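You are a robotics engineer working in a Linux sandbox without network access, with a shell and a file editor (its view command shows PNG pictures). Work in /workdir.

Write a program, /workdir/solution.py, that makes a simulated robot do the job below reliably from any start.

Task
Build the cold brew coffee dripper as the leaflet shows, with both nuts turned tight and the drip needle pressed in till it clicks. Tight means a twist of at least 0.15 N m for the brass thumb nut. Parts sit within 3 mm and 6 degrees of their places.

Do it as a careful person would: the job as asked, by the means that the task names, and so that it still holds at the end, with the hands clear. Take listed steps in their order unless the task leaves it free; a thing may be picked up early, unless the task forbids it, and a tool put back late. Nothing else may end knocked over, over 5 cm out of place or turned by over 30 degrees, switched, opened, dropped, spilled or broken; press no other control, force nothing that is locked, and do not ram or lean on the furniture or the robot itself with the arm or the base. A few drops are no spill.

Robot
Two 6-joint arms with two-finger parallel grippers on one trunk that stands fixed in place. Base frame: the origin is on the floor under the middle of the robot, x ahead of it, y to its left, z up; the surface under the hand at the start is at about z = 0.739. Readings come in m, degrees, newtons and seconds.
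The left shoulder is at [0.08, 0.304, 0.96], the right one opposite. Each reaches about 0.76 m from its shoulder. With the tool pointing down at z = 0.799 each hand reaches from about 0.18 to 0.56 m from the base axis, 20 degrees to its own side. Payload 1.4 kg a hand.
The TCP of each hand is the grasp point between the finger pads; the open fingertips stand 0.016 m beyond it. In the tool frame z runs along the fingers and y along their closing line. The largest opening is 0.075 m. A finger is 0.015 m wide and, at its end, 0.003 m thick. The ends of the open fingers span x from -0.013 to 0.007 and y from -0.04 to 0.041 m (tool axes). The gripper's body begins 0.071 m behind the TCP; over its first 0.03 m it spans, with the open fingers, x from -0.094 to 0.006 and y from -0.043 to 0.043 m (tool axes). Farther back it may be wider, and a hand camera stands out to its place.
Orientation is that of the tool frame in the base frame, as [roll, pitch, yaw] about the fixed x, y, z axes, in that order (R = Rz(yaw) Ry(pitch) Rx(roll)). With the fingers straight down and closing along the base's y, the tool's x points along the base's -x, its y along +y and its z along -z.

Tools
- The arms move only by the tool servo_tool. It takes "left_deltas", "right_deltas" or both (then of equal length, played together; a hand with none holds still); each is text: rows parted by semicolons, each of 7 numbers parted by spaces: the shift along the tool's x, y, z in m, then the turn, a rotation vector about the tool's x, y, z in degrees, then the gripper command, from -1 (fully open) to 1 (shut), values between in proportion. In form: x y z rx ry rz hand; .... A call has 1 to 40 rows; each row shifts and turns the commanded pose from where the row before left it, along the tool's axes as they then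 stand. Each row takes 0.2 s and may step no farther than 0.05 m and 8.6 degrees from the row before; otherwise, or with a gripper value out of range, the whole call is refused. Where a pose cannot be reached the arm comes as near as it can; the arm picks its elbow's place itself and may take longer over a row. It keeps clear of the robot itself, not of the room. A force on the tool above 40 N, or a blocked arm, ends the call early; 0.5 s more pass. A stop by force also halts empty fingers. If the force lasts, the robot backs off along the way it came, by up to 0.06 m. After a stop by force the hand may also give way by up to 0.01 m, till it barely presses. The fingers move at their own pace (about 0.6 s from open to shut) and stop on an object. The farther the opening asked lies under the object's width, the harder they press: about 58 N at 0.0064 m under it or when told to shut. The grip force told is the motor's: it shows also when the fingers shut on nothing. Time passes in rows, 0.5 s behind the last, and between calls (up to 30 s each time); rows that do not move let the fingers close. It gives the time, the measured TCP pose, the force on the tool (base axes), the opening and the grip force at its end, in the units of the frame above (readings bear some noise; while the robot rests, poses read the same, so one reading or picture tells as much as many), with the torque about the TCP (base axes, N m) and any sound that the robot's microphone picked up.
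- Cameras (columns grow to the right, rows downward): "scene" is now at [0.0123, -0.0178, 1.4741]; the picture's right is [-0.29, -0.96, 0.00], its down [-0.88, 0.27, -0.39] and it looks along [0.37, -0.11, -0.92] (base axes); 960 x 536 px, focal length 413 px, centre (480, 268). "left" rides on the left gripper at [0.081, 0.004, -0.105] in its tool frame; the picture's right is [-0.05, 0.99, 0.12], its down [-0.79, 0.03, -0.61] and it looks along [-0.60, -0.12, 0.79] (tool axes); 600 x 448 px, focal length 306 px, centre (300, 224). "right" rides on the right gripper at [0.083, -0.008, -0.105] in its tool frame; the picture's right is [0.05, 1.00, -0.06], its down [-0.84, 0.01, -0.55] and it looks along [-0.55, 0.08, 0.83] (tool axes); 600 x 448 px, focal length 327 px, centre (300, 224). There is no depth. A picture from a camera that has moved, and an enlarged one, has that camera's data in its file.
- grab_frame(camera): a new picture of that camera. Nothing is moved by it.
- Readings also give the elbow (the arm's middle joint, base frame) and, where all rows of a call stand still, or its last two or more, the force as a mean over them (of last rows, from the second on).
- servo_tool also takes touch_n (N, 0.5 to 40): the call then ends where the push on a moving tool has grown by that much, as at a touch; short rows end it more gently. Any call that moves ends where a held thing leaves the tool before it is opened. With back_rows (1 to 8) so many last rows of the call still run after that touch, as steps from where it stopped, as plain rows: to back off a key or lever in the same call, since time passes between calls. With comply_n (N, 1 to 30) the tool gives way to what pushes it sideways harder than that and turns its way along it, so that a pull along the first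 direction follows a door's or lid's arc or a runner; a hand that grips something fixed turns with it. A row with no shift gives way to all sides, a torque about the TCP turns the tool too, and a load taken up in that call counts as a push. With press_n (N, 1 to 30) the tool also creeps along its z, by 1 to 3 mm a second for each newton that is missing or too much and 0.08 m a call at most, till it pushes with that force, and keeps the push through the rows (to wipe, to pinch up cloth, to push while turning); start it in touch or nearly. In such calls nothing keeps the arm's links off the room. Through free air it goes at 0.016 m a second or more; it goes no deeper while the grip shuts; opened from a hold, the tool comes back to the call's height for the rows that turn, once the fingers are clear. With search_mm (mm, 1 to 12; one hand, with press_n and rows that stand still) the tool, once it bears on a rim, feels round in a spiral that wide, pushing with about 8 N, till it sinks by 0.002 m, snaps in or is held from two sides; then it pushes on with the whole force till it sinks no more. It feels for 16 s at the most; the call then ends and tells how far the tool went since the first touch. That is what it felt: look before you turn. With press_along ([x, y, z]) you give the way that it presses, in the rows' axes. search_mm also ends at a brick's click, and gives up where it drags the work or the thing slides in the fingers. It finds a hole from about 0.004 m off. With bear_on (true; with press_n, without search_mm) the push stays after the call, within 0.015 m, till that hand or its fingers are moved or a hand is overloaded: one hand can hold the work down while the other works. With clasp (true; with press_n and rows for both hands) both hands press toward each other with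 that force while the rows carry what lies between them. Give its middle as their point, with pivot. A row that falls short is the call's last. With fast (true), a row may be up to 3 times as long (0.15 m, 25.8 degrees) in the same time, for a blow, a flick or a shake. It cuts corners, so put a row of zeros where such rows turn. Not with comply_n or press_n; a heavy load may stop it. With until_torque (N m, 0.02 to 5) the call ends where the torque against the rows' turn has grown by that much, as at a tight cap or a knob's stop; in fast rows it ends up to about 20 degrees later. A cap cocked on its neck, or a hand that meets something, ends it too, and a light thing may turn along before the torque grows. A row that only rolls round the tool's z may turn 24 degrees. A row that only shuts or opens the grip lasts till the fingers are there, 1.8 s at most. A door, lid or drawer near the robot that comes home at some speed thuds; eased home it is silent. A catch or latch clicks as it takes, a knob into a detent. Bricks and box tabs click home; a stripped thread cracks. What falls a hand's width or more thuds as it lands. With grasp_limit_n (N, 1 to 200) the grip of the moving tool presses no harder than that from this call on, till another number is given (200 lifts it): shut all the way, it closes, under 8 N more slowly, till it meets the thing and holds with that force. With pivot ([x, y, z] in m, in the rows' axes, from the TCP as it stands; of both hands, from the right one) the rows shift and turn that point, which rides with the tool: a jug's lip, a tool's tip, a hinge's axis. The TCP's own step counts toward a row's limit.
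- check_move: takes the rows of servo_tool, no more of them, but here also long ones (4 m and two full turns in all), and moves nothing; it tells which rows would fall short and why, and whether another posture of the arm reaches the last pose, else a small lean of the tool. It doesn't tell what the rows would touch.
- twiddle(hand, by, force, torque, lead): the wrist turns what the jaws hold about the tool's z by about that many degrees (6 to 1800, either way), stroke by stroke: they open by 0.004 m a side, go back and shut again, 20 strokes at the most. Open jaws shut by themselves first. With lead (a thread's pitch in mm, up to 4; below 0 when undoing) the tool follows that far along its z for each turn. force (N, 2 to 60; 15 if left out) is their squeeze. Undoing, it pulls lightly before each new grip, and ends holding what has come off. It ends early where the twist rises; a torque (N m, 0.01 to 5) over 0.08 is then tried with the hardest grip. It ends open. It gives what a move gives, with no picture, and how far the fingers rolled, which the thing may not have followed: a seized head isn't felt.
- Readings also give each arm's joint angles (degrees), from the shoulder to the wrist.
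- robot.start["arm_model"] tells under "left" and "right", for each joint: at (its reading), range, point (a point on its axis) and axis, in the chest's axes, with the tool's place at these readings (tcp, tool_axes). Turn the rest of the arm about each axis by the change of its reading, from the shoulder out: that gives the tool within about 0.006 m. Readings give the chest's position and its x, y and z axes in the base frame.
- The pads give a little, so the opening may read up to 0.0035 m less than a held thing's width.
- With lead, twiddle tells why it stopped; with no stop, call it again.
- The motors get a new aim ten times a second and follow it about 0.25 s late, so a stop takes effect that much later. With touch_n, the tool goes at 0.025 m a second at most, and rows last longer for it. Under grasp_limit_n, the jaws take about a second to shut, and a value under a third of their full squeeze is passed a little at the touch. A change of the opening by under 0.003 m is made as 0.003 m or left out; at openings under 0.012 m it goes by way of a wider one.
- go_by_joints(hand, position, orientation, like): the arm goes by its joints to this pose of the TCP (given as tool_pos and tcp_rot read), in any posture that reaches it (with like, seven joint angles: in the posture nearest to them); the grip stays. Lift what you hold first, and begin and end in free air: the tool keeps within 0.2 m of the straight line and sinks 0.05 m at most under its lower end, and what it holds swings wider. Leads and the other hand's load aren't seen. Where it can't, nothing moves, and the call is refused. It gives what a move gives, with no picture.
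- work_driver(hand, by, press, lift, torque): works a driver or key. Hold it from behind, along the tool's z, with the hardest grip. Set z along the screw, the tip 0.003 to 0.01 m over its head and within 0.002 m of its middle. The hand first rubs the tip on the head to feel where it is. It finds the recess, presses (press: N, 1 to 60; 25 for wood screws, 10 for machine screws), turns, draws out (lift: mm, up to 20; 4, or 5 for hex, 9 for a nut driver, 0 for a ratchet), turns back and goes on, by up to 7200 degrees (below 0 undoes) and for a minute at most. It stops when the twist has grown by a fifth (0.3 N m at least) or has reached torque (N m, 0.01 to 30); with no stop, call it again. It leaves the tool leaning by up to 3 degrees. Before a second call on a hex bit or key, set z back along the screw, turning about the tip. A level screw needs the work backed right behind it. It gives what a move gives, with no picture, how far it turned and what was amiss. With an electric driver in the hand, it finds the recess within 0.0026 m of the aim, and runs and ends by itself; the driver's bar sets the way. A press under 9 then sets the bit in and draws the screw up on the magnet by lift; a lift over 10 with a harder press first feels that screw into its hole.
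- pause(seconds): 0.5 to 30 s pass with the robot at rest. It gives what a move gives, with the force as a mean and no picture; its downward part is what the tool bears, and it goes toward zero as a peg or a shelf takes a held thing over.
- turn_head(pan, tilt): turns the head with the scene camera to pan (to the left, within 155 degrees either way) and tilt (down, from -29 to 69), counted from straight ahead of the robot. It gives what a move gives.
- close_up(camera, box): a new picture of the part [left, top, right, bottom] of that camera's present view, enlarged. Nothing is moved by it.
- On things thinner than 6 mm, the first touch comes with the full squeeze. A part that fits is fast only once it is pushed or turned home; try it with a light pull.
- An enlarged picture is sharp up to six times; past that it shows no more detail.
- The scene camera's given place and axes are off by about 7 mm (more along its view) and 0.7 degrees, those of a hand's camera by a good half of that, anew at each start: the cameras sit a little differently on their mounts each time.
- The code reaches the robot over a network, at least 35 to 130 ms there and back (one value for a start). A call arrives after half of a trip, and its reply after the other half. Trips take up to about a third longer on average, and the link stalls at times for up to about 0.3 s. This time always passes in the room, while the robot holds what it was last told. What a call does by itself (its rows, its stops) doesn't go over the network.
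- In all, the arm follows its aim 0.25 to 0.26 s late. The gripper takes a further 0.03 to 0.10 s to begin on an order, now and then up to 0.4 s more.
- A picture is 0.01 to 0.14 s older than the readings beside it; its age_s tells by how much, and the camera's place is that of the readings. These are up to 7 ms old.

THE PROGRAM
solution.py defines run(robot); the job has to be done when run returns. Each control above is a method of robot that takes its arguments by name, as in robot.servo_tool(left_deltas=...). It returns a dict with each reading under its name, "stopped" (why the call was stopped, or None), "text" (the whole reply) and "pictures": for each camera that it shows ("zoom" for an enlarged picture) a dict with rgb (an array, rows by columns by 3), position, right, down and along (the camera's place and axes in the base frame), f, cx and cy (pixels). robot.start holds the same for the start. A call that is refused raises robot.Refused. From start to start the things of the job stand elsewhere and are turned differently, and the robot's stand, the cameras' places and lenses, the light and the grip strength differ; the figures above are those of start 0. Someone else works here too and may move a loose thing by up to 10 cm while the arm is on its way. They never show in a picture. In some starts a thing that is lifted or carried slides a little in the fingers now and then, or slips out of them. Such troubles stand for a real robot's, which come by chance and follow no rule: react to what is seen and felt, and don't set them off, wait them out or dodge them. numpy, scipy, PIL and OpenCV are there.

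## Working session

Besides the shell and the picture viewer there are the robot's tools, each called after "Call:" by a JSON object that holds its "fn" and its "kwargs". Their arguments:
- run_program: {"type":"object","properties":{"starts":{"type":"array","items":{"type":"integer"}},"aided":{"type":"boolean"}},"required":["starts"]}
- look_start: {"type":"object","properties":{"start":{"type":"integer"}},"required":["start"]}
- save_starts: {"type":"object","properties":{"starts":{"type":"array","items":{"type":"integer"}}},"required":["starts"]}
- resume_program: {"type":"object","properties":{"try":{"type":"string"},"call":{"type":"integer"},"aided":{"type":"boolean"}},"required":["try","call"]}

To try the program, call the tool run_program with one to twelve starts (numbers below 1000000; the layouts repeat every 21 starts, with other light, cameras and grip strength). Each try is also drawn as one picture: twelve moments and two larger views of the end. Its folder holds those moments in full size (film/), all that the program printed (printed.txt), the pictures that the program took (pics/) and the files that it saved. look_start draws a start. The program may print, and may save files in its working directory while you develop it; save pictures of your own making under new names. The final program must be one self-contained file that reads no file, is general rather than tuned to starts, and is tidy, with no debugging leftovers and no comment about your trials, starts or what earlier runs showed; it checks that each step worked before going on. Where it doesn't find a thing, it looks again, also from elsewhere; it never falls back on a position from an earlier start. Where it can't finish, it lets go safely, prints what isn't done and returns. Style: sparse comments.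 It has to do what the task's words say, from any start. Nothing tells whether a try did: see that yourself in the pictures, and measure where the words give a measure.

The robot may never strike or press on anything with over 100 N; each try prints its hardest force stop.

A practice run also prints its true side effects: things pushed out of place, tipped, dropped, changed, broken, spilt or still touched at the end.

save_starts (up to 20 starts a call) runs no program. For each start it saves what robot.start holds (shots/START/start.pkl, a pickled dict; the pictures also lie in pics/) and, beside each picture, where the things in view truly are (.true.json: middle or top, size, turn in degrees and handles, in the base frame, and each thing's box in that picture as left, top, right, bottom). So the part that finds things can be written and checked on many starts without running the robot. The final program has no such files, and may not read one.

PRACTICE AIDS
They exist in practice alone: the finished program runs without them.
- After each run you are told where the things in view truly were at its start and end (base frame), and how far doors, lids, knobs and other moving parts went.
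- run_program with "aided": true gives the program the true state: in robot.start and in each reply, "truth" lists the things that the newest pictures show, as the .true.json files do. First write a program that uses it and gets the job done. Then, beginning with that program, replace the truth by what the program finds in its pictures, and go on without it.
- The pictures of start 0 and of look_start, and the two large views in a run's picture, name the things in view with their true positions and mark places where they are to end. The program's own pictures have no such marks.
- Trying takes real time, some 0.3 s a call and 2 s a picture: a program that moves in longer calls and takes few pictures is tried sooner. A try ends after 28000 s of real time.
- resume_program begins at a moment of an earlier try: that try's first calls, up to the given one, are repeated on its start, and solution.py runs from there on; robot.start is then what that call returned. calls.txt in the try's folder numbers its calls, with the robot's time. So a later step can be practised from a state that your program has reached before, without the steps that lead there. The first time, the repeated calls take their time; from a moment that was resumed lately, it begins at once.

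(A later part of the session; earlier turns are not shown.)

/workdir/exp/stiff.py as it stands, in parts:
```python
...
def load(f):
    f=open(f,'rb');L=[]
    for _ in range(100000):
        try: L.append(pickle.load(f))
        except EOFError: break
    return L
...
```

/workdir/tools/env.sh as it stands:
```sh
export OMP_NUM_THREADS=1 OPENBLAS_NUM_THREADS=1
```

View /workdir/runs/027_start2/film.png

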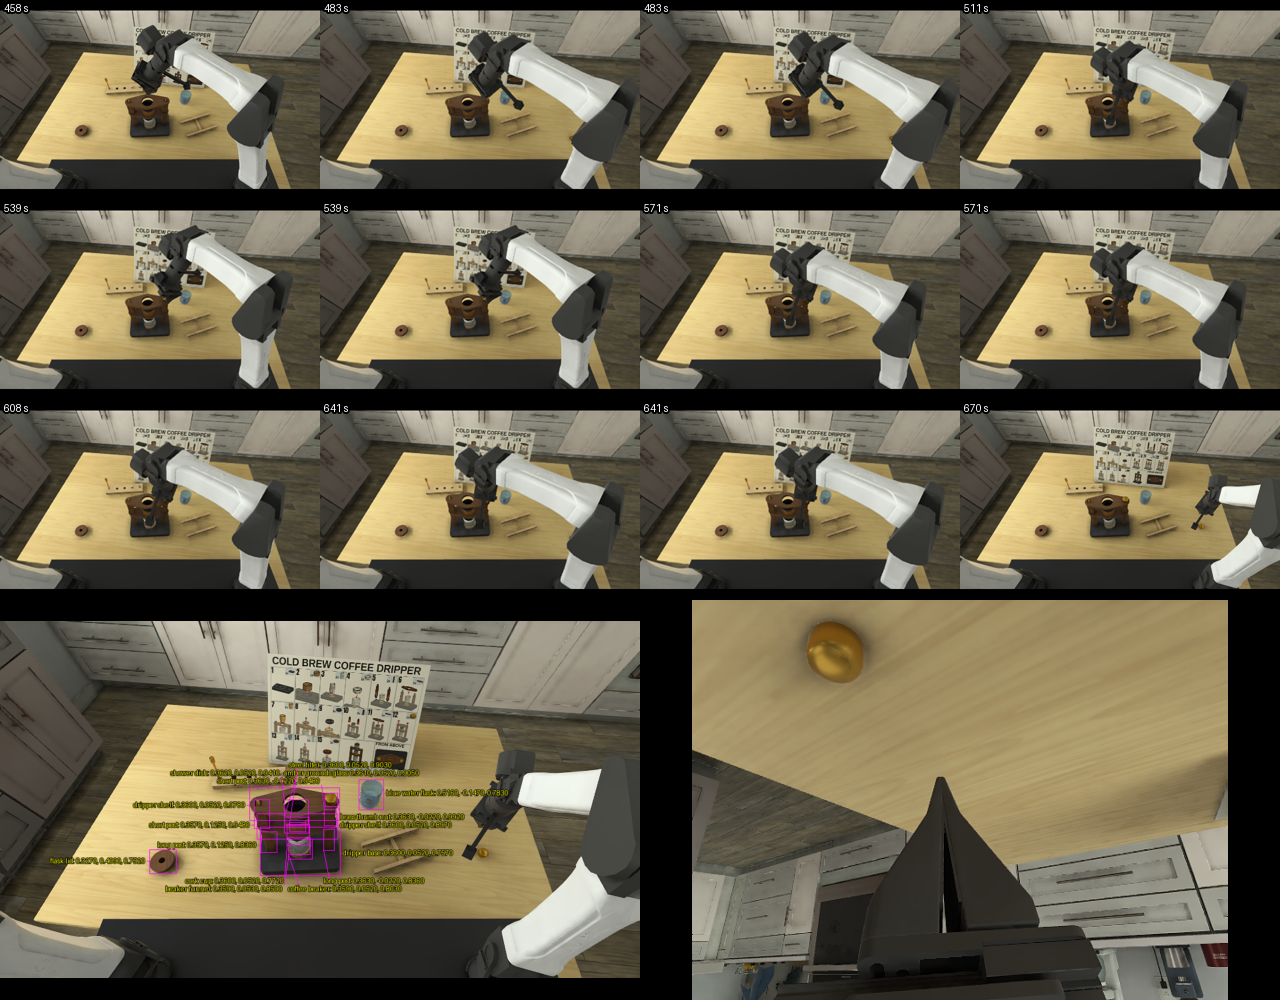

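```bash
cd /workdir && ls runs/027_start2 | head -80 | tr '\n' ' '; ls runs/027_start2/film; tail -8 runs/027_start2/calls.txt | cut -c1-400; cat exp/stiff.py | head -30; . tools/env.sh; python - <<'E'
import pickle
f=open('runs/027_start2/log.pkl','rb');L=[]
while True:
    try: L.append(pickle.load(f))
    except EOFError: break
for n,name,kw,d in L[-5:]:
    print(n,name,str(kw)[:300]);print(d['text'][:900]);print()
for t in L[-1][3].get('truth',[]): print(t)
E
```

```text
calls.txt film film.png log.pkl ov ov_001.jpg ov_002.jpg ov_003.jpg ov_004.jpg ov_005.jpg ov_006.jpg ov_007.jpg ov_008.jpg ov_009.jpg ov_010.jpg ov_011.jpg ov_012.jpg ov_013.jpg ov_014.jpg ov_015.jpg ov_016.jpg ov_017.jpg ov_018.jpg ov_019.jpg ov_020.jpg pics printed.txt say.txt solution.py state_333.pkl state_356.pkl state_420.pkl 00_458s.png
01_483s.png
02_483s.png
03_511s.png
04_539s.png
05_539s.png
06_571s.png
07_571s.png
08_608s.png
09_641s.png
10_641s.png
11_670s.png
423 658.9 s close_up
424 660.0 s servo_tool
425 662.4 s servo_tool
426 664.4 s servo_tool
427 665.4 s servo_tool
428 666.8 s servo_tool
429 669.6 s servo_tool
430 670.4 s go_by_joints
import sys; sys.path.insert(0,'/workdir/src')
from b_kin import *
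import pickle
np.set_printoptions(precision=3,suppress=True,linewidth=200)
def load(f):
    f=open(f,'rb');L=[]
    for _ in range(100000):
        try: L.append(pickle.load(f))
        except EOFError: break
    return L
def read(r,h):
    a=np.radians(r[h+'_tcp_rot']);return frame(r[h+'_tool_pos'],rz(a[2])@ry(a[1])@rx(a[0]))
def rows(d):
    L=load(d+'/log.pkl');C={h:read(L[0][3],h) for h in SIDE};D={h:[] for h in SIDE}
    for n,name,kw,r in L[1:]:
        if name!='servo_tool': continue
        for h in SIDE:
            if h+'_deltas' not in kw: continue
            for row in kw[h+'_deltas'].split(';'):
                v=np.array(row.split(),float);C[h]=C[h]@frame(v[:3],rot(v[3:6]*DEG))
            if r['stopped']: C[h]=read(r,h);continue
            q=inverse(h,read(r,h));T,P,A=chain(h,q);F=np.array(r[h+'_contact_force']);M=np.array(r[h+'_ft_torque'])
            tau=-(np.cross(A,T[:3,3]-P)@F+A@M)
            D[h].append(np.r_[n,inverse(h,C[h])-q,tau,F,M])
    return {h:np.array(v) for h,v in D.items()}
if __name__=='__main__':
  for d in sys.argv[1:]:
    for h,X in rows(d).items():
        if len(X)<20: continue
        print(d,h,len(X))
426 servo_tool {'right_deltas': '-0.0081 -0.0029 -0.0070 1.3000 -0.9400 -1.9100 -0.0892; -0.0023 0.0029 0.0004 -0.6500 -0.4800 0.5600 -0.0892; 0.0039 0.0008 0.0034 -0.3600 0.5100 0.7000 -0.0892; 0.0023 0.0001 0.0016 -0.2200 0.3300 0.5100 -0.0892; 0.0016 -0.0004 0.0012 -0.0000 0.1900 0.2300 -0.0892; 0.0012 -0.0007 
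time_s: 664.4
left_tool_pos: [0.164, 0.5237, 1.0168]
left_tcp_rot: [178.0, 0.3, -111.3]
left_contact_force: [-0.4, -2.4, -0.6]
left_ft_torque: [0.04, -0.02, 0.03]
left_finger_gap: 0.0746
left_grip_force: 0.1
left_joint angles: [-64.4, 4.3, 0.0, 91.8, 83.8, 92.0, 4.2]
left_elbow: [0.0769, 0.336, 1.223]
right_tool_pos: [0.284, -0.4849, 0.7767]
right_tcp_rot: [175.0, 36.1, 107.4]
right_contact_force: [0.2, 1.2, 4.6]
right_ft_torque: [0.01, 0.12, 0.02]
right_finger_gap: 0.042
right_grip_force: 0.0
right_joint angles: [-34.2, 10.8, 0.0, 154.1, -17.4, 107.2, 31.6]
right_elbow: [0.117, -0.3389, 1.2188]
right joints allow a turn about the tool's z of: [80.0, -30.0]
chest position: [0.0, -0.0, 0.96]
chest axes: [[1.0, 0.0, 0.0], [0.0, 1.0, 0.0], [0.0, 0.0, 1.0]]
head pan, tilt: [0.0, 55.9]

427 servo_tool {'right_deltas': '0.0000 0.0000 0.0000 0.0000 0.0000 0.0000 1.0000', 'grasp_limit_n': 200}
time_s: 665.4
left_tool_pos: [0.164, 0.5237, 1.0168]
left_tcp_rot: [178.0, 0.3, -111.3]
left_contact_force: [-0.4, -1.0, -1.6]
left_mean force: [-0.59, -1.49, -1.14]
left_ft_torque: [0.0, 0.0, -0.01]
left_finger_gap: 0.0746
left_grip_force: 0.1
left_joint angles: [-64.4, 4.3, 0.0, 91.8, 83.8, 92.0, 4.2]
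left_elbow: [0.0769, 0.336, 1.223]
right_tool_pos: [0.285, -0.4848, 0.7773]
right_tcp_rot: [174.5, 36.1, 107.0]
right_contact_force: [0.9, 0.2, 0.0]
right_mean force: [-0.8, 1.17, 1.59]
right_ft_torque: [-0.04, 0.02, -0.02]
right_finger_gap: 0.0234
right_grip_force: 50.7
right_joint angles: [-34.2, 10.7, 0.0, 153.9, -17.4, 107.0, 32.0]
right_elbow: [0.117, -0.3389, 1.2188]
right joints allow a turn about the tool's z of: [80.0, -30.0]
chest position: [0.0, -0.0, 0.96]
chest axes: [[1.0, 0.0, 0.0], [0.0, 1.0, 0.0], [0.0, 0.0, 1.0]]
head pan, tilt: [0.0, 55.9]

428 servo_tool {'right_deltas': '-0.0009 -0.0017 -0.0066 0.5400 0.8100 -0.2900 1.0000; -0.0038 0.0008 -0.0044 -0.0400 -0.0900 0.0200 1.0000; -0.0058 0.0025 -0.0039 -0.4300 -0.6700 0.2400 1.0000; -0.0000 -0.0000 -0.0000 0.0000 -0.0000 -0.0000 1.0000'}
time_s: 666.8
left_tool_pos: [0.164, 0.5237, 1.0168]
left_tcp_rot: [178.0, 0.3, -111.3]
left_contact_force: [-0.4, -1.4, -1.1]
left_ft_torque: [0.02, -0.01, 0.0]
left_finger_gap: 0.0746
left_grip_force: 0.2
left_joint angles: [-64.4, 4.3, 0.0, 91.8, 83.8, 92.0, 4.2]
left_elbow: [0.0769, 0.336, 1.223]
right_tool_pos: [0.2856, -0.4856, 0.7946]
right_tcp_rot: [174.3, 36.2, 106.8]
right_contact_force: [3.6, 0.1, -4.3]
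right_ft_torque: [-0.09, -0.01, -0.02]
right_finger_gap: 0.0234
right_grip_force: 51.0
right_joint angles: [-34.3, 5.9, 0.0, 152.8, -11.5, 106.9, 32.0]
right_elbow: [0.099, -0.3258, 1.2229]
right joints allow a turn about the tool's z of: [80.0, -30.0]
chest position: [0.0, -0.0, 0.96]
chest axes: [[1.0, 0.0, 0.0], [0.0, 1.0, 0.0], [0.0, 0.0, 1.0]]
head pan, tilt: [0.0, 55.9]

429 servo_tool {'right_deltas': '0.0049 0.0053 -0.0009 -0.4100 1.5600 -2.9200 1.0000; -0.0015 0.0158 -0.0020 -1.4900 0.8600 -3.0300 1.0000; -0.0063 0.0262 -0.0042 -2.5700 0.3600 -3.8000 1.0000; -0.0062 0.0266 -0.0050 -2.5800 0.3400 -3.8100 1.0000; -0.0060 0.0270 -0.0056 -2.5700 0.3300 -3.8200 1.0000; -0.0059 0.027
time_s: 669.6
left_tool_pos: [0.164, 0.5237, 1.0168]
left_tcp_rot: [178.0, 0.3, -111.3]
left_contact_force: [-0.3, -1.7, -1.5]
left_ft_torque: [0.03, 0.01, 0.01]
left_finger_gap: 0.0746
left_grip_force: 0.0
left_joint angles: [-64.4, 4.3, 0.0, 91.8, 83.8, 92.0, 4.2]
left_elbow: [0.0769, 0.336, 1.223]
right_tool_pos: [0.3989, -0.4218, 0.8361]
right_tcp_rot: [176.0, 34.5, 131.8]
right_contact_force: [-1.4, -0.2, 0.2]
right_ft_torque: [-0.01, 0.04, -0.01]
right_finger_gap: 0.0
right_grip_force: 38.9
right_joint angles: [-16.5, 10.7, 0.0, 132.1, 5.0, 103.7, 26.5]
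right_elbow: [0.1261, -0.32, 1.219]
right joints allow a turn about the tool's z of: [90.0, -150.0]
chest position: [0.0, -0.0, 0.96]
chest axes: [[1.0, 0.0, 0.0], [0.0, 1.0, 0.0], [0.0, 0.0, 1.0]]
head pan, tilt: [0.0, 55.9]
stopped in row 7 (right hand): the held thing left the tool; the commanded pose is now the measured one

430 go_by_joints {'hand': 'right', 'position': [0.3989, -0.4218, 0.8361], 'orientation': [176.0, 34.5, 131.8], 'like': [-16.5, 10.7, 0.0, 132.1, 5.0, 103.7, 26.5]}
time_s: 670.4
left_tool_pos: [0.164, 0.5237, 1.0168]
left_tcp_rot: [178.0, 0.3, -111.3]
left_contact_force: [0.4, -1.7, -1.2]
left_ft_torque: [-0.02, -0.01, 0.03]
left_finger_gap: 0.0746
left_grip_force: 0.1
left_joint angles: [-64.4, 4.3, 0.0, 91.8, 83.8, 92.0, 4.2]
left_elbow: [0.0769, 0.336, 1.223]
right_tool_pos: [0.3989, -0.4218, 0.8361]
right_tcp_rot: [176.0, 34.5, 131.8]
right_contact_force: [-1.6, 0.7, 0.7]
right_ft_torque: [-0.01, 0.02, 0.01]
right_finger_gap: 0.0
right_grip_force: 38.9
right_joint angles: [-16.5, 10.7, 0.0, 132.1, 5.0, 103.7, 26.5]
right_elbow: [0.1261, -0.32, 1.219]
chest position: [0.0, -0.0, 0.96]
chest axes: [[1.0, 0.0, 0.0], [0.0, 1.0, 0.0], [0.0, 0.0, 1.0]]
head pan, tilt: [0.0, 55.9]

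{'name': 'dripper base', 'centre': [0.36, 0.052, 0.757], 'size': [0.204, 0.127, 0.027], 'yaw': -87.0, 'tilt': 0, 'foot_top_z': [0.744, 0.77]}
{'name': 'long post', 'centre': [0.357, 0.125, 0.836], 'size': [0.022, 0.022, 0.158], 'yaw': 93.0, 'tilt': 0, 'foot_top_z': [0.757, 0.915]}
{'name': 'short post', 'centre': [0.363, -0.022, 0.948], 'size': [0.022, 0.022, 0.092], 'yaw': -92.0, 'tilt': 0, 'foot_top_z': [0.902, 0.994]}
{'name': 'long post', 'centre': [0.363, -0.022, 0.836], 'size': [0.022, 0.022, 0.158], 'yaw': 179.0, 'tilt': 0, 'foot_top_z': [0.757, 0.915]}
{'name': 'short post', 'centre': [0.357, 0.125, 0.948], 'size': [0.022, 0.022, 0.092], 'yaw': 2.0, 'tilt': 0, 'foot_top_z': [0.902, 0.994]}
{'name': 'dripper shelf', 'centre': [0.36, 0.052, 0.978], 'size': [0.181, 0.073, 0.01], 'yaw': -88.0, 'tilt': 0, 'foot_top_z': [0.973, 0.984]}
{'name': 'dripper shelf', 'centre': [0.36, 0.052, 0.897], 'size': [0.181, 0.073, 0.01], 'yaw': -88.0, 'tilt': 0, 'foot_top_z': [0.892, 0.902]}
{'name': 'cork cup', 'centre': [0.36, 0.052, 0.772], 'size': [0.061, 0.061, 0.033], 'yaw': -110.0, 'tilt': 0, 'foot_top_z': [0.756, 0.789]}
{'name': 'coffee beaker', 'centre': [0.359, 0.052, 0.803], 'size': [0.053, 0.053, 0.087], 'yaw': 45.0, 'tilt': 0, 'foot_top_z': [0.76, 0.847]}
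{'name': 'beaker funnel', 'centre': [0.359, 0.053, 0.85], 'size': [0.057, 0.057, 0.023], 'yaw': -35.0, 'tilt': 0, 'foot_top_z': [0.838, 0.862]}
{'name': 'amber grounds glass', 'centre': [0.361, 0.052, 0.905], 'size': [0.055, 0.055, 0.064], 'yaw': 158.0, 'tilt': 0, 'foot_top_z': [0.873, 0.938]}
{'name': 'steel filter', 'centre': [0.36, 0.052, 0.903], 'size': [0.037, 0.037, 0.051], 'yaw': -132.0, 'tilt': 0, 'foot_top_z': [0.877, 0.928]}
{'name': 'shower dish', 'centre': [0.362, 0.052, 0.941], 'size': [0.057, 0.057, 0.018], 'yaw': 117.0, 'tilt': 0, 'foot_top_z': [0.932, 0.95]}
{'name': 'blue water flask', 'centre': [0.516, -0.147, 0.783], 'size': [0.061, 0.061, 0.079], 'yaw': -97.0, 'tilt': 0, 'foot_top_z': [0.744, 0.822]}
{'name': 'flask lid', 'centre': [0.327, 0.409, 0.752], 'size': [0.061, 0.061, 0.016], 'yaw': -162.0, 'tilt': 0, 'foot_top_z': [0.744, 0.76]}
{'name': 'brass thumb nut', 'centre': [0.353, -0.439, 0.752], 'size': [0.026, 0.024, 0.017], 'yaw': 133.0, 'tilt': 0, 'foot_top_z': [0.744, 0.76]}
```

```bash
cd /workdir && cat src/e_world.py
```

```text
from d_fit import *


# ---------------------------------------------------------------- what is believed about the robot and the things

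def spread(aside, up, tilt, turn):
    """Standard deviations of a pose, from mm and degrees."""
    return np.array([aside * MM, aside * MM, up * MM, tilt * DEG, tilt * DEG, turn * DEG])


class Belief:
    """One Gaussian over everything that is known only roughly."""

    def __init__(self):
        self.x, self.P = np.zeros(0), np.zeros((0, 0))

    def add(self, sigma, mean=0.0):
        k = len(self.x) + np.arange(len(sigma))
        self.x, self.P = np.r_[self.x, np.zeros(len(k)) + mean], np.pad(self.P, (0, len(k)))
        self.loosen(k, sigma)
        return k

    def loosen(self, k, sigma):
        self.P[k, k] += np.square(sigma)

    def fade(self, k, sigma, keep=0.0):
        self.x[k] *= keep
        self.P[k] *= keep
        self.P[:, k] *= keep
        self.loosen(k, np.sqrt(1 - keep ** 2) * sigma)

    def factor(self, k):
        """L such that x + L z, with z of unit variance, has the right spread in the entries k."""
        k = k[np.diag(self.P)[k] > 1e-14]
        sigma = np.sqrt(np.diag(self.P)[k])
        gain, axes = np.linalg.eigh(self.P[np.ix_(k, k)] / np.outer(sigma, sigma))
        live = gain > 1e-8
        return self.P[:, k] / sigma @ axes[:, live] / np.sqrt(gain[live])

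    def update(self, L, z, covariance):
        self.x = self.x + L @ z
        P = self.P - L @ (np.eye(len(z)) - covariance) @ L.T
        self.P = (P + P.T) / 2


class Limb:
    """An arm's readings and how its true pose differs from them."""

    PLAY = np.array([0.1, 0.1, 0.1, 0.14, 0.12, 0.15]) * DEG
    BACKLASH = np.array([0.11, 0.05, 0.05, 0.05, 0.07, 0.06]) * DEG

    def __init__(self, belief, name, start):
        self.belief, self.name = belief, name
        self.footing = belief.add(np.array([17, 3, 3, 0.2, 0.4, 0]) * spread(1, 1, 1, 1), (0, 0, 0, 0, -1.2 * DEG, 0))
        self.offsets = belief.add(np.array([1.2, 1.5, 1.5, 3.5, 3, 3]) * DEG)
        self.sag = belief.add(np.array([0, 1, 1.5, 2.5, 2.5, 0]) * DEG, np.array([0, 1.5, -1, 10, 14, 0]) * DEG)
        self.play = belief.add(self.PLAY)
        self.entries = np.r_[self.footing, self.offsets, self.sag, self.play]
        self.q, self.slack = None, np.zeros(6)
        self.take_readings(start)
        self.mount = inv(self.read) @ Picture(start['pictures'][name]).told

    def take_readings(self, reply):
        roll, pitch, yaw = np.radians(reply[self.name + '_tcp_rot'])
        self.read = frame(reply[self.name + '_tool_pos'], rz(yaw) @ ry(pitch) @ rx(roll))
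        self.gap = float(reply[self.name + '_finger_gap'])
        self.force, self.torque = (np.array(reply[self.name + key], float) for key in ('_contact_force', '_ft_torque'))
        q = inverse(self.name, self.read)
        if self.q is not None:
            moved = np.abs(q - self.q).sum()
            self.belief.fade(self.play, self.PLAY, np.exp(-moved / 2 - min(0.2, 30 * moved)))
            self.slack = np.clip(self.slack - (q - self.q), -self.BACKLASH, self.BACKLASH)
        self.q, self.levers = q, self.levers_at(q)

    def levers_at(self, q):
        T, points, axes = chain(self.name, q)
        arm = apply(T, (-0.044, 0, -0.11)) - points
        return axes[:, 1] * arm[:, 0] - axes[:, 0] * arm[:, 1]

    def error(self, levers, x):
        return x[self.offsets] + x[self.play] + x[self.sag] * levers + self.slack

    def angles(self, x=None):
        return self.q + self.error(self.levers, self.belief.x if x is None else x)

    def stand(self, x=None):
        shift, turn = (self.belief.x if x is None else x)[self.footing].reshape(2, 3)
        return frame(shoulder(self.name) + shift, rot(turn)) @ frame(-shoulder(self.name))

    def pose(self, x=None):
        return self.stand(x) @ forward(self.name, self.angles(x))

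    def tool(self, q):
        return self.stand() @ forward(self.name, q)

    def posture(self, T):
        return inverse(self.name, inv(self.stand()) @ T)

    def angles_to_read(self, q):
        return q - self.error(self.levers_at(q - self.belief.x[self.offsets]), self.belief.x)

    def leeway(self, q):
        return np.minimum(leeway(q - self.belief.x[self.offsets]), leeway(q) + 2 * DEG)

    def way(self, a, b):
        return norm((a - b) * (0.4, 0.35, 0.3, 0.15, 0.15, 0.1))

    def subdivide(self, path, step, turn):
        """Postures along a joint path, at most this far apart at the tool."""
        postures = [path[:1]]
        for a, b in zip(path, path[1:]):
            T = forward(self.name, np.linspace(a, b, 9))
            strides = np.max([gap_between(A, B) for A, B in zip(T, T[1:])], 0) / (step, turn)
            postures.append(np.linspace(a, b, 2 + int(8 * strides.max()))[1:])
        return np.vstack(postures)

    def balls(self, q=None, gap=None, load=np.zeros((0, 4))):
        T, points, axes = chain(self.name, self.angles() if q is None else q)
        gap = self.gap if gap is None else gap
        carried = np.vstack([hand_balls(round(gap / MM)), self.camera_balls, load])
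        balls = np.concatenate([moved_balls(T, carried), link_balls(points, axes)], -2)
        return with_radii(apply(self.stand(), balls[..., :3]), balls[..., 3])

    @cached_property
    def camera_balls(self):
        return camera_balls(self.mount)

    def blockers(self, own_camera):
        T = self.pose()
        shapes = [(FINGERS[side], T @ frame((0, side * self.gap / 2, 0))) for side in FINGERS] + [(CARRIAGE, T)]
        if not own_camera:
            shapes.append((Shape(Balls(self.balls()[len(hand_balls(0)) - 5:] + (0, 0, 0, 0.004))), np.eye(4)))
        return shapes


class Thing:
    """Lies on the table, rests on another thing or is held by an arm; local is None while it is lost."""

    def __init__(self, world, kind):
        self.world, self.kind, self.shape = world, kind, SHAPES[kind]
        self.own = world.belief.add(np.zeros(6))
        self.parent = self.local = None
        self.pivot = np.eye(4)
        self.seated = False

    def put(self, parent, local, sigma, pivot=np.eye(4)):
        """On another thing, local is given at nominal size. The spread applies about the pivot."""
        self.parent, self.local, self.pivot = parent, local, pivot
        self.world.belief.fade(self.own, sigma)

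    def lay(self, T, sigma):
        """Has it lie by itself at this pose; the spread applies in level axes."""
        self.put(None, raised(T, -self.world.table), sigma, frame(R=T[:3, :3].T))

    def loosen(self, sigma):
        self.world.belief.loosen(self.own, sigma)

    def pose(self, x=None):
        x = self.world.belief.x if x is None else x
        local = self.local
        if isinstance(self.parent, Thing):
            local = frame(local[:3, 3] * x[SCALE], local[:3, :3])
        under = self.parent.pose(x) if self.parent else frame((0, 0, x[TABLE]))
        return under @ local @ self.pivot @ twist(x[self.own]) @ inv(self.pivot)

    def place(self, x=None):
        """Like pose, with the size in it."""
        return self.pose(x) @ scaled(self.world.size_of(self.kind, x))

    @property
    def entries(self):
        return np.r_[self.own, self.parent.entries if self.parent else TABLE]

    @property
    def position(self):
        return self.pose()[:3, 3]

    @property
    def middle(self):
        return apply(self.place(), self.shape.middle)

    @property
    def corners(self):
        return apply(self.place(), self.shape.corners)

    @property
    def held(self):
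        return isinstance(self.parent, Limb)


SCALE, TABLE = 0, 1
KINDS = ['base', 'cup', 'beaker', 'funnel', 'long', 'long', 'shelf', 'shelf', 'amber', 'filter', 'dish', 'short',
         'short', 'nut', 'nut', 'flask', 'needle', 'lid', 'rack', 'rest', 'leaflet']
FITTINGS = ('rack', 'rest', 'leaflet')
TRUNK = Shape(Solid([(x, y, z) for x in (-200, 155) for y in (-400, 400) for z in (0, 905)]))
JITTER = spread(0.15, 0.3, 0.01, 0.05)


class World:
    def __init__(self, start, limb=Limb):
        self.belief = Belief()
        self.belief.add([0.05], 1.0)
        self.belief.add([0.008], 0.741)
        self.mounts = {'scene': self.belief.add(spread(4.5, 10, 0.45, 0.45))}
        self.mounts.update({name: self.belief.add(spread(2.5, 5.6, 0.25, 0.25)) for name in SIDE})
        self.arms = {name: limb(self.belief, name, start) for name in SIDE}
        self.things = [Thing(self, kind) for kind in KINDS]
        self.rng = np.random.default_rng(0)
        self.table_edges = None

    def inside_table(self, P):
        return -np.max(P[..., :2] @ self.table_edges[:, :2].T + self.table_edges[:, 2], -1)

    @property
    def scale(self):
        return self.belief.x[SCALE]

    @property
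    def table(self):
        return self.belief.x[TABLE]

    def size_of(self, kind, x=None):
        return 1.0 if kind in ('leaflet', 'rest') else (self.belief.x if x is None else x)[SCALE]

    def all(self, *kinds):
        return [t for t in self.things if t.kind in kinds]

    def one(self, kind):
        return self.all(kind)[0]

    def known(self, but=()):
        return [t for t in self.things if t.local is not None and t not in but]

    def camera(self, picture, x=None):
        x = self.belief.x if x is None else x
        T = picture.told @ twist(x[self.mounts[picture.camera]])
        arm = self.arms.get(picture.camera)
        return arm.pose(x) @ inv(arm.read) @ T if arm else T

    def blockers(self, picture, but=()):
        shapes = [(t.shape, t.place()) for t in self.known(but)]
        for arm in self.arms.values():
            shapes += arm.blockers(arm.name == picture.camera)
        C = self.camera(picture)
        return [(shape, np.linalg.inv(A) @ C) for shape, A in shapes]

    def fit(self, pictures, things):
        """Fits the things to the pictures; the belief stays as it is till the fit is accepted."""
        cameras = [p.camera for p in pictures]
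        entries = [[SCALE]] + [t.entries for t in things] + [self.mounts[c] for c in cameras]
        entries += [self.arms[c].entries for c in cameras if c in self.arms]
        L = self.belief.factor(np.unique(np.concatenate(entries)))
        mean, count = self.belief.x.copy(), L.shape[1]

        def model(z):
            x = mean + L @ z[:count]
            places = np.array([t.place(x) for t in things]) @ scaled(1 + 0.003 * z[count])
            jitters = z[count + 1:].reshape(-1, 6) * JITTER
            return np.array([inv(self.camera(p, x) @ twist(j)) @ places for p, j in zip(pictures, jitters)])

        views = [(p, self.blockers(p, things)) for p in pictures]
        fit = Fit(views, [t.shape for t in things], model, count + 1 + 6 * len(pictures))
        fit.factor = L
        return fit.search(self.rng).refine()

    def outcome(self, fit):
        return self.belief.x + fit.factor @ fit.x[:fit.factor.shape[1]]

    def accept(self, fit):
        count = fit.factor.shape[1]
        self.belief.update(fit.factor, fit.x[:count], np.linalg.inv(fit.information)[:count, :count])

    def fit_fingers(self, picture):
        """Finds how a hand's camera sits from the fingers in its picture."""
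        arm, mount = self.arms[picture.camera], self.mounts[picture.camera]
        L, mean = self.belief.factor(mount), self.belief.x.copy()

        def model(z):
            seat = inv(arm.read) @ picture.told @ twist((mean + L @ z[:6])[mount])
            return np.array([[inv(seat @ twist(z[6:] * spread(0.3, 0.3, 0.1, 0.1)))]])

        fits = [Fit([(picture, [])], [finger_outline(arm.name, arm.gap)], model, 12).search(self.rng).refine((3, 2, 1.5, 1))
                for _ in range(2)]
        fit = max(fits, key=Fit.support)
        fit.factor = L
        if fit.support()[0] > 0.6:
            self.accept(fit)
            arm.mount = inv(arm.read) @ picture.told @ twist(self.belief.x[mount])
            return True
        return False
```

```bash
cd /workdir && cat src/f_find.py
```

```text
from e_world import *


# ---------------------------------------------------------------- finding things

WORK_AREA = np.array([(0.16, -0.85), (0.86, 0.85)])
SYMMETRY = {'base': np.pi, 'shelf': np.pi, 'rack': np.pi, 'rest': np.pi, 'long': np.pi / 2, 'short': np.pi / 2,
            'leaflet': 2 * np.pi}
# Brightness, redness and blueness, as logarithms, and how far they stray.
WALNUT = ((4.13, 0.36, -0.42), (0.33, 0.07, 0.14))
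BRASS = ((4.5, 0.33, -0.88), (0.33, 0.1, 0.25))
PINE = ((4.75, 0.2, -0.31), (0.4, 0.07, 0.11))
HUES = {
    'base': ((4.23, 0.0, 0.01), (0.25, 0.06, 0.08)), 'dish': ((3.75, 0.03, -0.02), (0.45, 0.09, 0.1)),
    'cup': ((4.3, 0.28, -0.39), (0.6, 0.08, 0.14)), 'beaker': ((4.97, 0.03, -0.2), (0.22, 0.055, 0.08)),
    'funnel': ((4.95, 0.04, -0.06), (0.5, 0.06, 0.08)), 'filter': ((4.88, 0.04, -0.05), (0.28, 0.06, 0.08)),
    'amber': ((4.53, 0.44, -0.64), (0.26, 0.12, 0.33)), 'flask': ((4.75, -0.1, 0.01), (0.24, 0.1, 0.12)),
    'shelf': ((4.36, 0.31, -0.32), (0.22, 0.07, 0.11)), 'lid': ((4.38, 0.32, -0.29), (0.26, 0.07, 0.11)),
    'leaflet': ((5.2, 0.05, -0.08), (0.35, 0.06, 0.08)),
    'long': WALNUT, 'short': WALNUT, 'nut': BRASS, 'needle': BRASS, 'rack': PINE, 'rest': PINE,
}
TABLE_HUE, TABLE_STRAY = (5.07, 0.155, -0.27), (0.25, 0.03, 0.05)
# The share of the table's departure from its usual colour that is due to light and camera.
CAST = (0.7, 0.55, 0.35)
# Where parts are stored, and how high their foot is over the table there.
STORED = {'long': ('rack', 5 * MM), 'short': ('rack', 18 * MM), 'needle': ('rack', 4 * MM), 'shelf': ('rest', 15.3 * MM)}
SEARCH_ORDER = ('base', 'leaflet', 'shelf', 'long', 'short', 'rack', 'rest', 'needle', 'lid', 'dish', 'cup', 'funnel',
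                'amber', 'flask', 'filter', 'nut', 'beaker')
GLASS = ('beaker', 'amber', 'flask')
CLARITY = {'beaker': 0.75, 'amber': 0.72, 'flask': 0.75, 'funnel': 0.8, 'dish': 0.88, 'nut': 0.72}
LEAST_MARK = {'beaker': 0.85, 'flask': 0.88, 'amber': 0.9, 'rest': 0.7, 'rack': 0.85, 'leaflet': 0.9}


def grid_over(area, step):
    x, y = np.meshgrid(*[np.arange(a, b + step / 2, step) for a, b in np.transpose(area)])
    return np.c_[x.ravel(), y.ravel(), np.zeros(x.size)]


def around(p, reach):
    return np.array([p[:2] - reach, p[:2] + reach])


def evenly(rows, count):
    return rows[np.linspace(0, len(rows) - 1, min(count, len(rows))).astype(int)]


def turns(stance, period, step):
    return [frame(R=rz(a)) @ stance for a in np.linspace(0, period, int(np.ceil(period / step)), endpoint=False)]


class Finder:
    """Searches one picture for things on the table."""

    def __init__(self, world, picture):
        self.world, self.picture, self.maps, self.lenient = world, picture, {}, False
        if world.table_edges is None:
            self.find_table()
        ground = self.table_hues()
        self.bare = self.density(picture.hues - ground, (0, 0, 0), TABLE_STRAY)
        glare = np.clip((ground[..., :1] - 5.25) / 0.15, 0, 1) * np.float32((0, 1, 1))
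        self.hues = picture.hues - np.float32(CAST) * (1 - glare) * (ground - np.float32(TABLE_HUE))

    def find_table(self):
        """Its sides and far edge are the straight lines across which the picture darkens most."""
        back, found = inv(self.world.camera(self.picture)), []
        for yaw in np.arange(-14, 14.1, 0.5) * DEG:
            total, edges = 0.0, []
            for turn, stretch in ((np.pi / 2, (-0.7, -0.3)), (-np.pi / 2, (0.3, 0.7)), (0, (-0.5, 0.5))):
                out, far = heading(yaw + turn), np.arange(0.35 if turn else 0.65, 1.1, 0.004)
                P = far[:, None, None] * out + np.linspace(*stretch, 40)[:, None] * np.cross(UP, out) + UP * self.world.table
                light = self.lookup(self.picture.hues, apply(back, P))[..., 0]
                drop = np.clip(light[:-3] - light[3:], -0.6, 0.6).mean(1)
                total += drop.max()
                edges.append((*out[:2], -far[np.argmax(drop) + 1]))
            found.append((total, edges))
        self.world.table_edges = np.array(max(found)[1])

    def table_hues(self):
        """The table's own colour, which changes smoothly over the picture."""
        world, picture = self.world, self.picture
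        hues = cv2.resize(picture.hues, (96, 48), interpolation=cv2.INTER_AREA)
        u, v = np.meshgrid(np.arange(96) + 0.5, np.arange(48) + 0.5)
        rays, C = picture.ray(np.c_[u.ravel() / 96, v.ravel() / 48] * picture.size), world.camera(picture)
        P = rays * ((world.table - C[2, 3]) / np.minimum(rays @ C[2, :3], -1e-3))[:, None]
        spots = apply(C, P)
        free = (world.inside_table(spots) > 0.015) & (spots[:, 0] > 0.2) & unhidden(P, world.blockers(picture))
        free = free.reshape(48, 96) | (free.sum() < 30)
        middle = smooth = np.median(hues[free], 0)
        for wide in (2.0, 1.0, 0.6):
            weight = free * np.exp(-0.5 * np.sum(((hues - smooth) / TABLE_STRAY / wide) ** 2, 2))
            blurred = cv2.GaussianBlur(np.dstack([(hues - middle) * weight[..., None], weight]), (0, 0), 6)
            smooth = middle + blurred[..., :3] / (blurred[..., 3:] + 1e-4)
        return cv2.resize(smooth.astype(np.float32), picture.hues.shape[1::-1])

    def lookup(self, image, P):
        cell = (self.picture.project(P) / 2 + 0.5).astype(np.int32)
        return image[np.clip(cell[..., 1], 0, image.shape[0] - 1), np.clip(cell[..., 0], 0, image.shape[1] - 1)]

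    @staticmethod
    def density(hues, hue, stray):
        off = cv2.transform(hues, np.c_[np.eye(3), -np.array(hue)] / np.array(stray)[:, None])
        return np.exp(cv2.transform(off * off, np.full((1, 3), -0.5)))

    def likeness(self, kind):
        if kind not in self.maps:
            own = self.density(self.hues, *HUES[kind])
            self.maps[kind] = own / (own + 3 * self.bare + 0.03)
        return self.maps[kind]

    def uncovered(self, thing):
        """Where in the picture no other known thing and no arm lies."""
        world, picture = self.world, self.picture
        back, free = inv(world.camera(picture)), np.ones(picture.hues.shape[:2], np.uint8)
        for other in world.known([thing]):
            for piece in other.shape.pieces if other.kind != STORED.get(thing.kind, '-')[0] else ():
                corners = apply(back @ other.place(), piece.corners)
                if corners[:, 2].min() > 0.02:
                    hull = cv2.convexHull((picture.project(corners) / 2).round().astype(np.int32))
                    cv2.polylines(cv2.fillConvexPoly(free, hull, 0), [hull], True, 0, 2)
        for ball in moved_balls(back, np.vstack([arm.balls() for arm in world.arms.values()])):
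            if ball[2] > 2.5 * ball[3]:
                cv2.circle(free, (picture.project(ball[:3]) / 2).astype(int).tolist(), int(0.6 * picture.f * ball[3] / ball[2]), 0, -1)
        return free.astype(bool)

    def candidates(self, thing, stances, area, step):
        """Poses at which colours and edges roughly agree with the thing, the best first."""
        world, picture, shape = self.world, self.picture, thing.shape
        C = world.camera(picture)
        back, size = inv(C), scaled(world.size_of(thing.kind))
        likeness = (self.likeness(thing.kind) - 0.25 * (HUES[thing.kind] is not PINE)) * self.free
        spots = grid_over(area, step) + UP * world.table
        spots = spots[world.inside_table(spots) > -0.01]
        probes = evenly(shape.middle + 0.85 * (shape.skin - shape.middle), 24)
        seen = apply(back, spots).astype(np.float32)
        rows = []
        for s, stance in enumerate(stances):
            offsets = (apply(stance @ size, probes) @ back[:3, :3].T).astype(np.float32)
            k = np.flatnonzero(picture.shows(seen + back[:3, :3] @ stance[:3, 3]))
            k = k[self.lookup(likeness, seen[k, None] + offsets[2::4]).mean(1) > 0]
            tint = self.lookup(likeness, seen[k, None] + offsets).mean(1)
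            rows.append(np.c_[k, np.full(len(k), s), tint][tint > 0.02])
        rows = np.vstack(rows)
        rows = rows[np.argsort(-rows[:, 2])[:12000]]
        k, s = rows[:, :2].astype(int).T
        cells = np.unique(np.c_[s, np.round(spots[k, :2] / 0.12)], axis=0, return_inverse=True)[1].ravel()
        scores = 0.3 * rows[:, 2]
        for cell in np.unique(cells):
            members = np.flatnonzero(cells == cell)
            stance, at = stances[s[members[0]]] @ size, seen[k[members]]
            eye = apply(np.linalg.inv(shifted(stance, spots[k[members]].mean(0))), C[:3, 3])
            edges = evenly(shape.edges(eye), 170)
            edges = edges[~shape.hides(edges[:, :3], eye)]
            offsets = apply(stance, edges[:, :3]) @ back[:3, :3].T
            P = at.mean(0) + offsets
            along = picture.project(P + 1e-4 * edges[:, 3:] @ (back @ stance)[:3, :3].T) - picture.project(P)
            level = int(np.clip(np.round(np.log2(0.6 * step * picture.f / at[0, 2])), 0, 4))
            P = at[:, None] + offsets.astype(np.float32)
            strength = picture.strength(picture.project(P), along[:, ::-1] * (1, -1), level) - 0.2
            scores[members] += np.sum(strength * picture.shows(P) * self.lookup(self.free, P), 1) / max(len(edges), 1)
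        middles = spots[k] + np.array([apply(T @ size, shape.middle) for T in stances])[s]
        while len(scores) and scores.max() > 0:
            best = np.argmax(scores)
            yield shifted(stances[s[best]], spots[k[best]])
            scores[np.linalg.norm(middles - middles[best], axis=1) < max(2.5 * step, min(0.6 * shape.radius, 0.018))] = -1

    def upright(self, kind, stored=False):
        stance = frame(UP * STORED[kind][1] * self.world.size_of(STORED[kind][0])) if stored else frame()
        if kind == 'leaflet':
            return [frame(R=rz(a)) for a in np.arange(-30, 31, 3) * DEG]
        return turns(stance, SYMMETRY[kind], 7 * MM / (SHAPES[kind].radius + 0.015)) if kind in SYMMETRY else [stance]

    def rate(self, thing, T, sigma):
        """Lays the thing there and fits it. Its mark counts edges and colour where nothing else explains them."""
        world = self.world
        thing.lay(T, sigma)
        fit = world.fit([self.picture], [thing])
        A = fit.model(fit.x)[0, 0]
        support = np.concatenate([[]] + [t.support[self.lookup(self.free, apply(A, t.edges[:, :3]))] for t in fit.traces])
        P = apply(A, thing.shape.middle + 0.9 * (evenly(thing.shape.skin, 150) - thing.shape.middle))
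        shown = self.picture.shows(P) & self.lookup(self.free, P)
        tint = 0.6 if HUES[thing.kind] is PINE else self.lookup(self.likeness(thing.kind), P[shown]).sum() / (shown.sum() + 1)
        fit.marks = support.sum() / (len(support) + 1e-9), shown.mean(), tint  # DEV
        mark = support.sum() / (len(support) + 6) + 0.5 * min(tint, 0.7) - 0.6 * max(0, 0.45 - shown.mean())
        return mark, fit, T, sigma

    def find(self, thing, stances, area=WORK_AREA, step=4 * MM):
        """Lays the thing where the picture shows it best, or has it lost."""
        sigma = spread(0.6 * step / MM, 0.1, 2 * (thing.kind == 'needle'), 4 * (len(stances) > 1))
        thing.local, self.free = None, self.uncovered(thing)
        rated, least = [(0.0, None, None, None)], LEAST_MARK.get(thing.kind, 1.0) - 0.12 * self.lenient
        for k, T in zip(range(10 if self.lenient else 4), self.candidates(thing, stances, area, step)):
            rated.append(self.rate(thing, T, sigma))
            if thing.kind == 'shelf':
                mark, *tilted = self.rate(thing, T, sigma + spread(2, 3, 6, 0))
                rated.append((mark - 0.04, *tilted))
            if k and max(r[0] for r in rated) > least + 0.1:
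                break
        mark, fit, T, sigma = max(rated, key=lambda r: r[0])
        note('find', thing.kind, *['%.2f (%.2f %.2f %.2f) %s' % (m, *f.marks, (P[:2, 3] * 1000).round()) for m, f, P, _ in rated[1:]])  # DEV
        thing.marks = (mark, *fit.marks) if fit else (0, 0, 0, 0)  # DEV
        if mark < least:
            thing.local = None
            return False
        thing.lay(T, sigma)
        if thing.kind in FITTINGS:
            T = self.world.camera(self.picture) @ fit.model(fit.x)[0, 0]
            thing.lay(frame((*T[:2, 3], self.world.table), rz(yaw_of(T))), spread(2, 0, 0, 1))
        else:
            self.world.accept(fit)
        return True

    def find_leaflet(self):
        return self.find(self.world.one('leaflet'), self.upright('leaflet'), step=10 * MM)

    def find_base(self):
        """The base also tells the size of all parts."""
        world, base = self.world, self.world.one('base')
        return self.find(base, self.upright('base'), step=8 * MM) and world.accept(world.fit([self.picture], [base])) is None

    def find_rack(self):
        world, rack = self.world, self.world.one('rack')
        posts = [t for t in world.all('long', 'short') if t.local is not None and t.position[2] > world.table + 2 * MM]
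        if len(posts) < 2:
            return False
        spots = np.array([t.position for t in posts]) * (1, 1, 0)
        way = np.linalg.svd(spots - spots.mean(0))[2][0]
        stances = [frame(R=rz(np.arctan2(way[1], way[0]) + a * DEG)) for a in (-1, 1)]
        return self.find(rack, stances, around(spots.mean(0), 0.05))

    def find_rest(self):
        shelves = [t for t in self.world.all('shelf') if t.local is not None and t.position[2] > self.world.table + 5 * MM]
        if not shelves:
            return False
        area = around(np.mean([t.position for t in shelves], 0), 0.09)
        return self.find(self.world.one('rest'), self.upright('rest'), area)

    def find_upright(self, thing):
        kind, rack = thing.kind, self.world.one('rack')
        if kind in ('base', *FITTINGS):
            return getattr(self, 'find_' + kind)()
        if kind == 'needle':
            return rack.local is not None and self.find(thing, self.upright(kind, True), around(rack.position, 0.12), 2 * MM)
        if kind == 'shelf' and self.lenient:
            askew = [frame(UP * 0.011, rx(a * DEG)) for a in (-18, 0, 18)]
            return self.find(thing, [T for stance in askew for T in turns(stance, np.pi, 5 * DEG)], step=6 * MM)
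        return any(self.find(thing, self.upright(kind, stored)) for stored in dict.fromkeys([kind in STORED, False]))

    def find_lost(self, lenient):
        self.lenient = lenient
        for thing in sorted(self.world.things, key=lambda t: SEARCH_ORDER.index(t.kind)):
            if thing.local is None:
                self.find_upright(thing)
```

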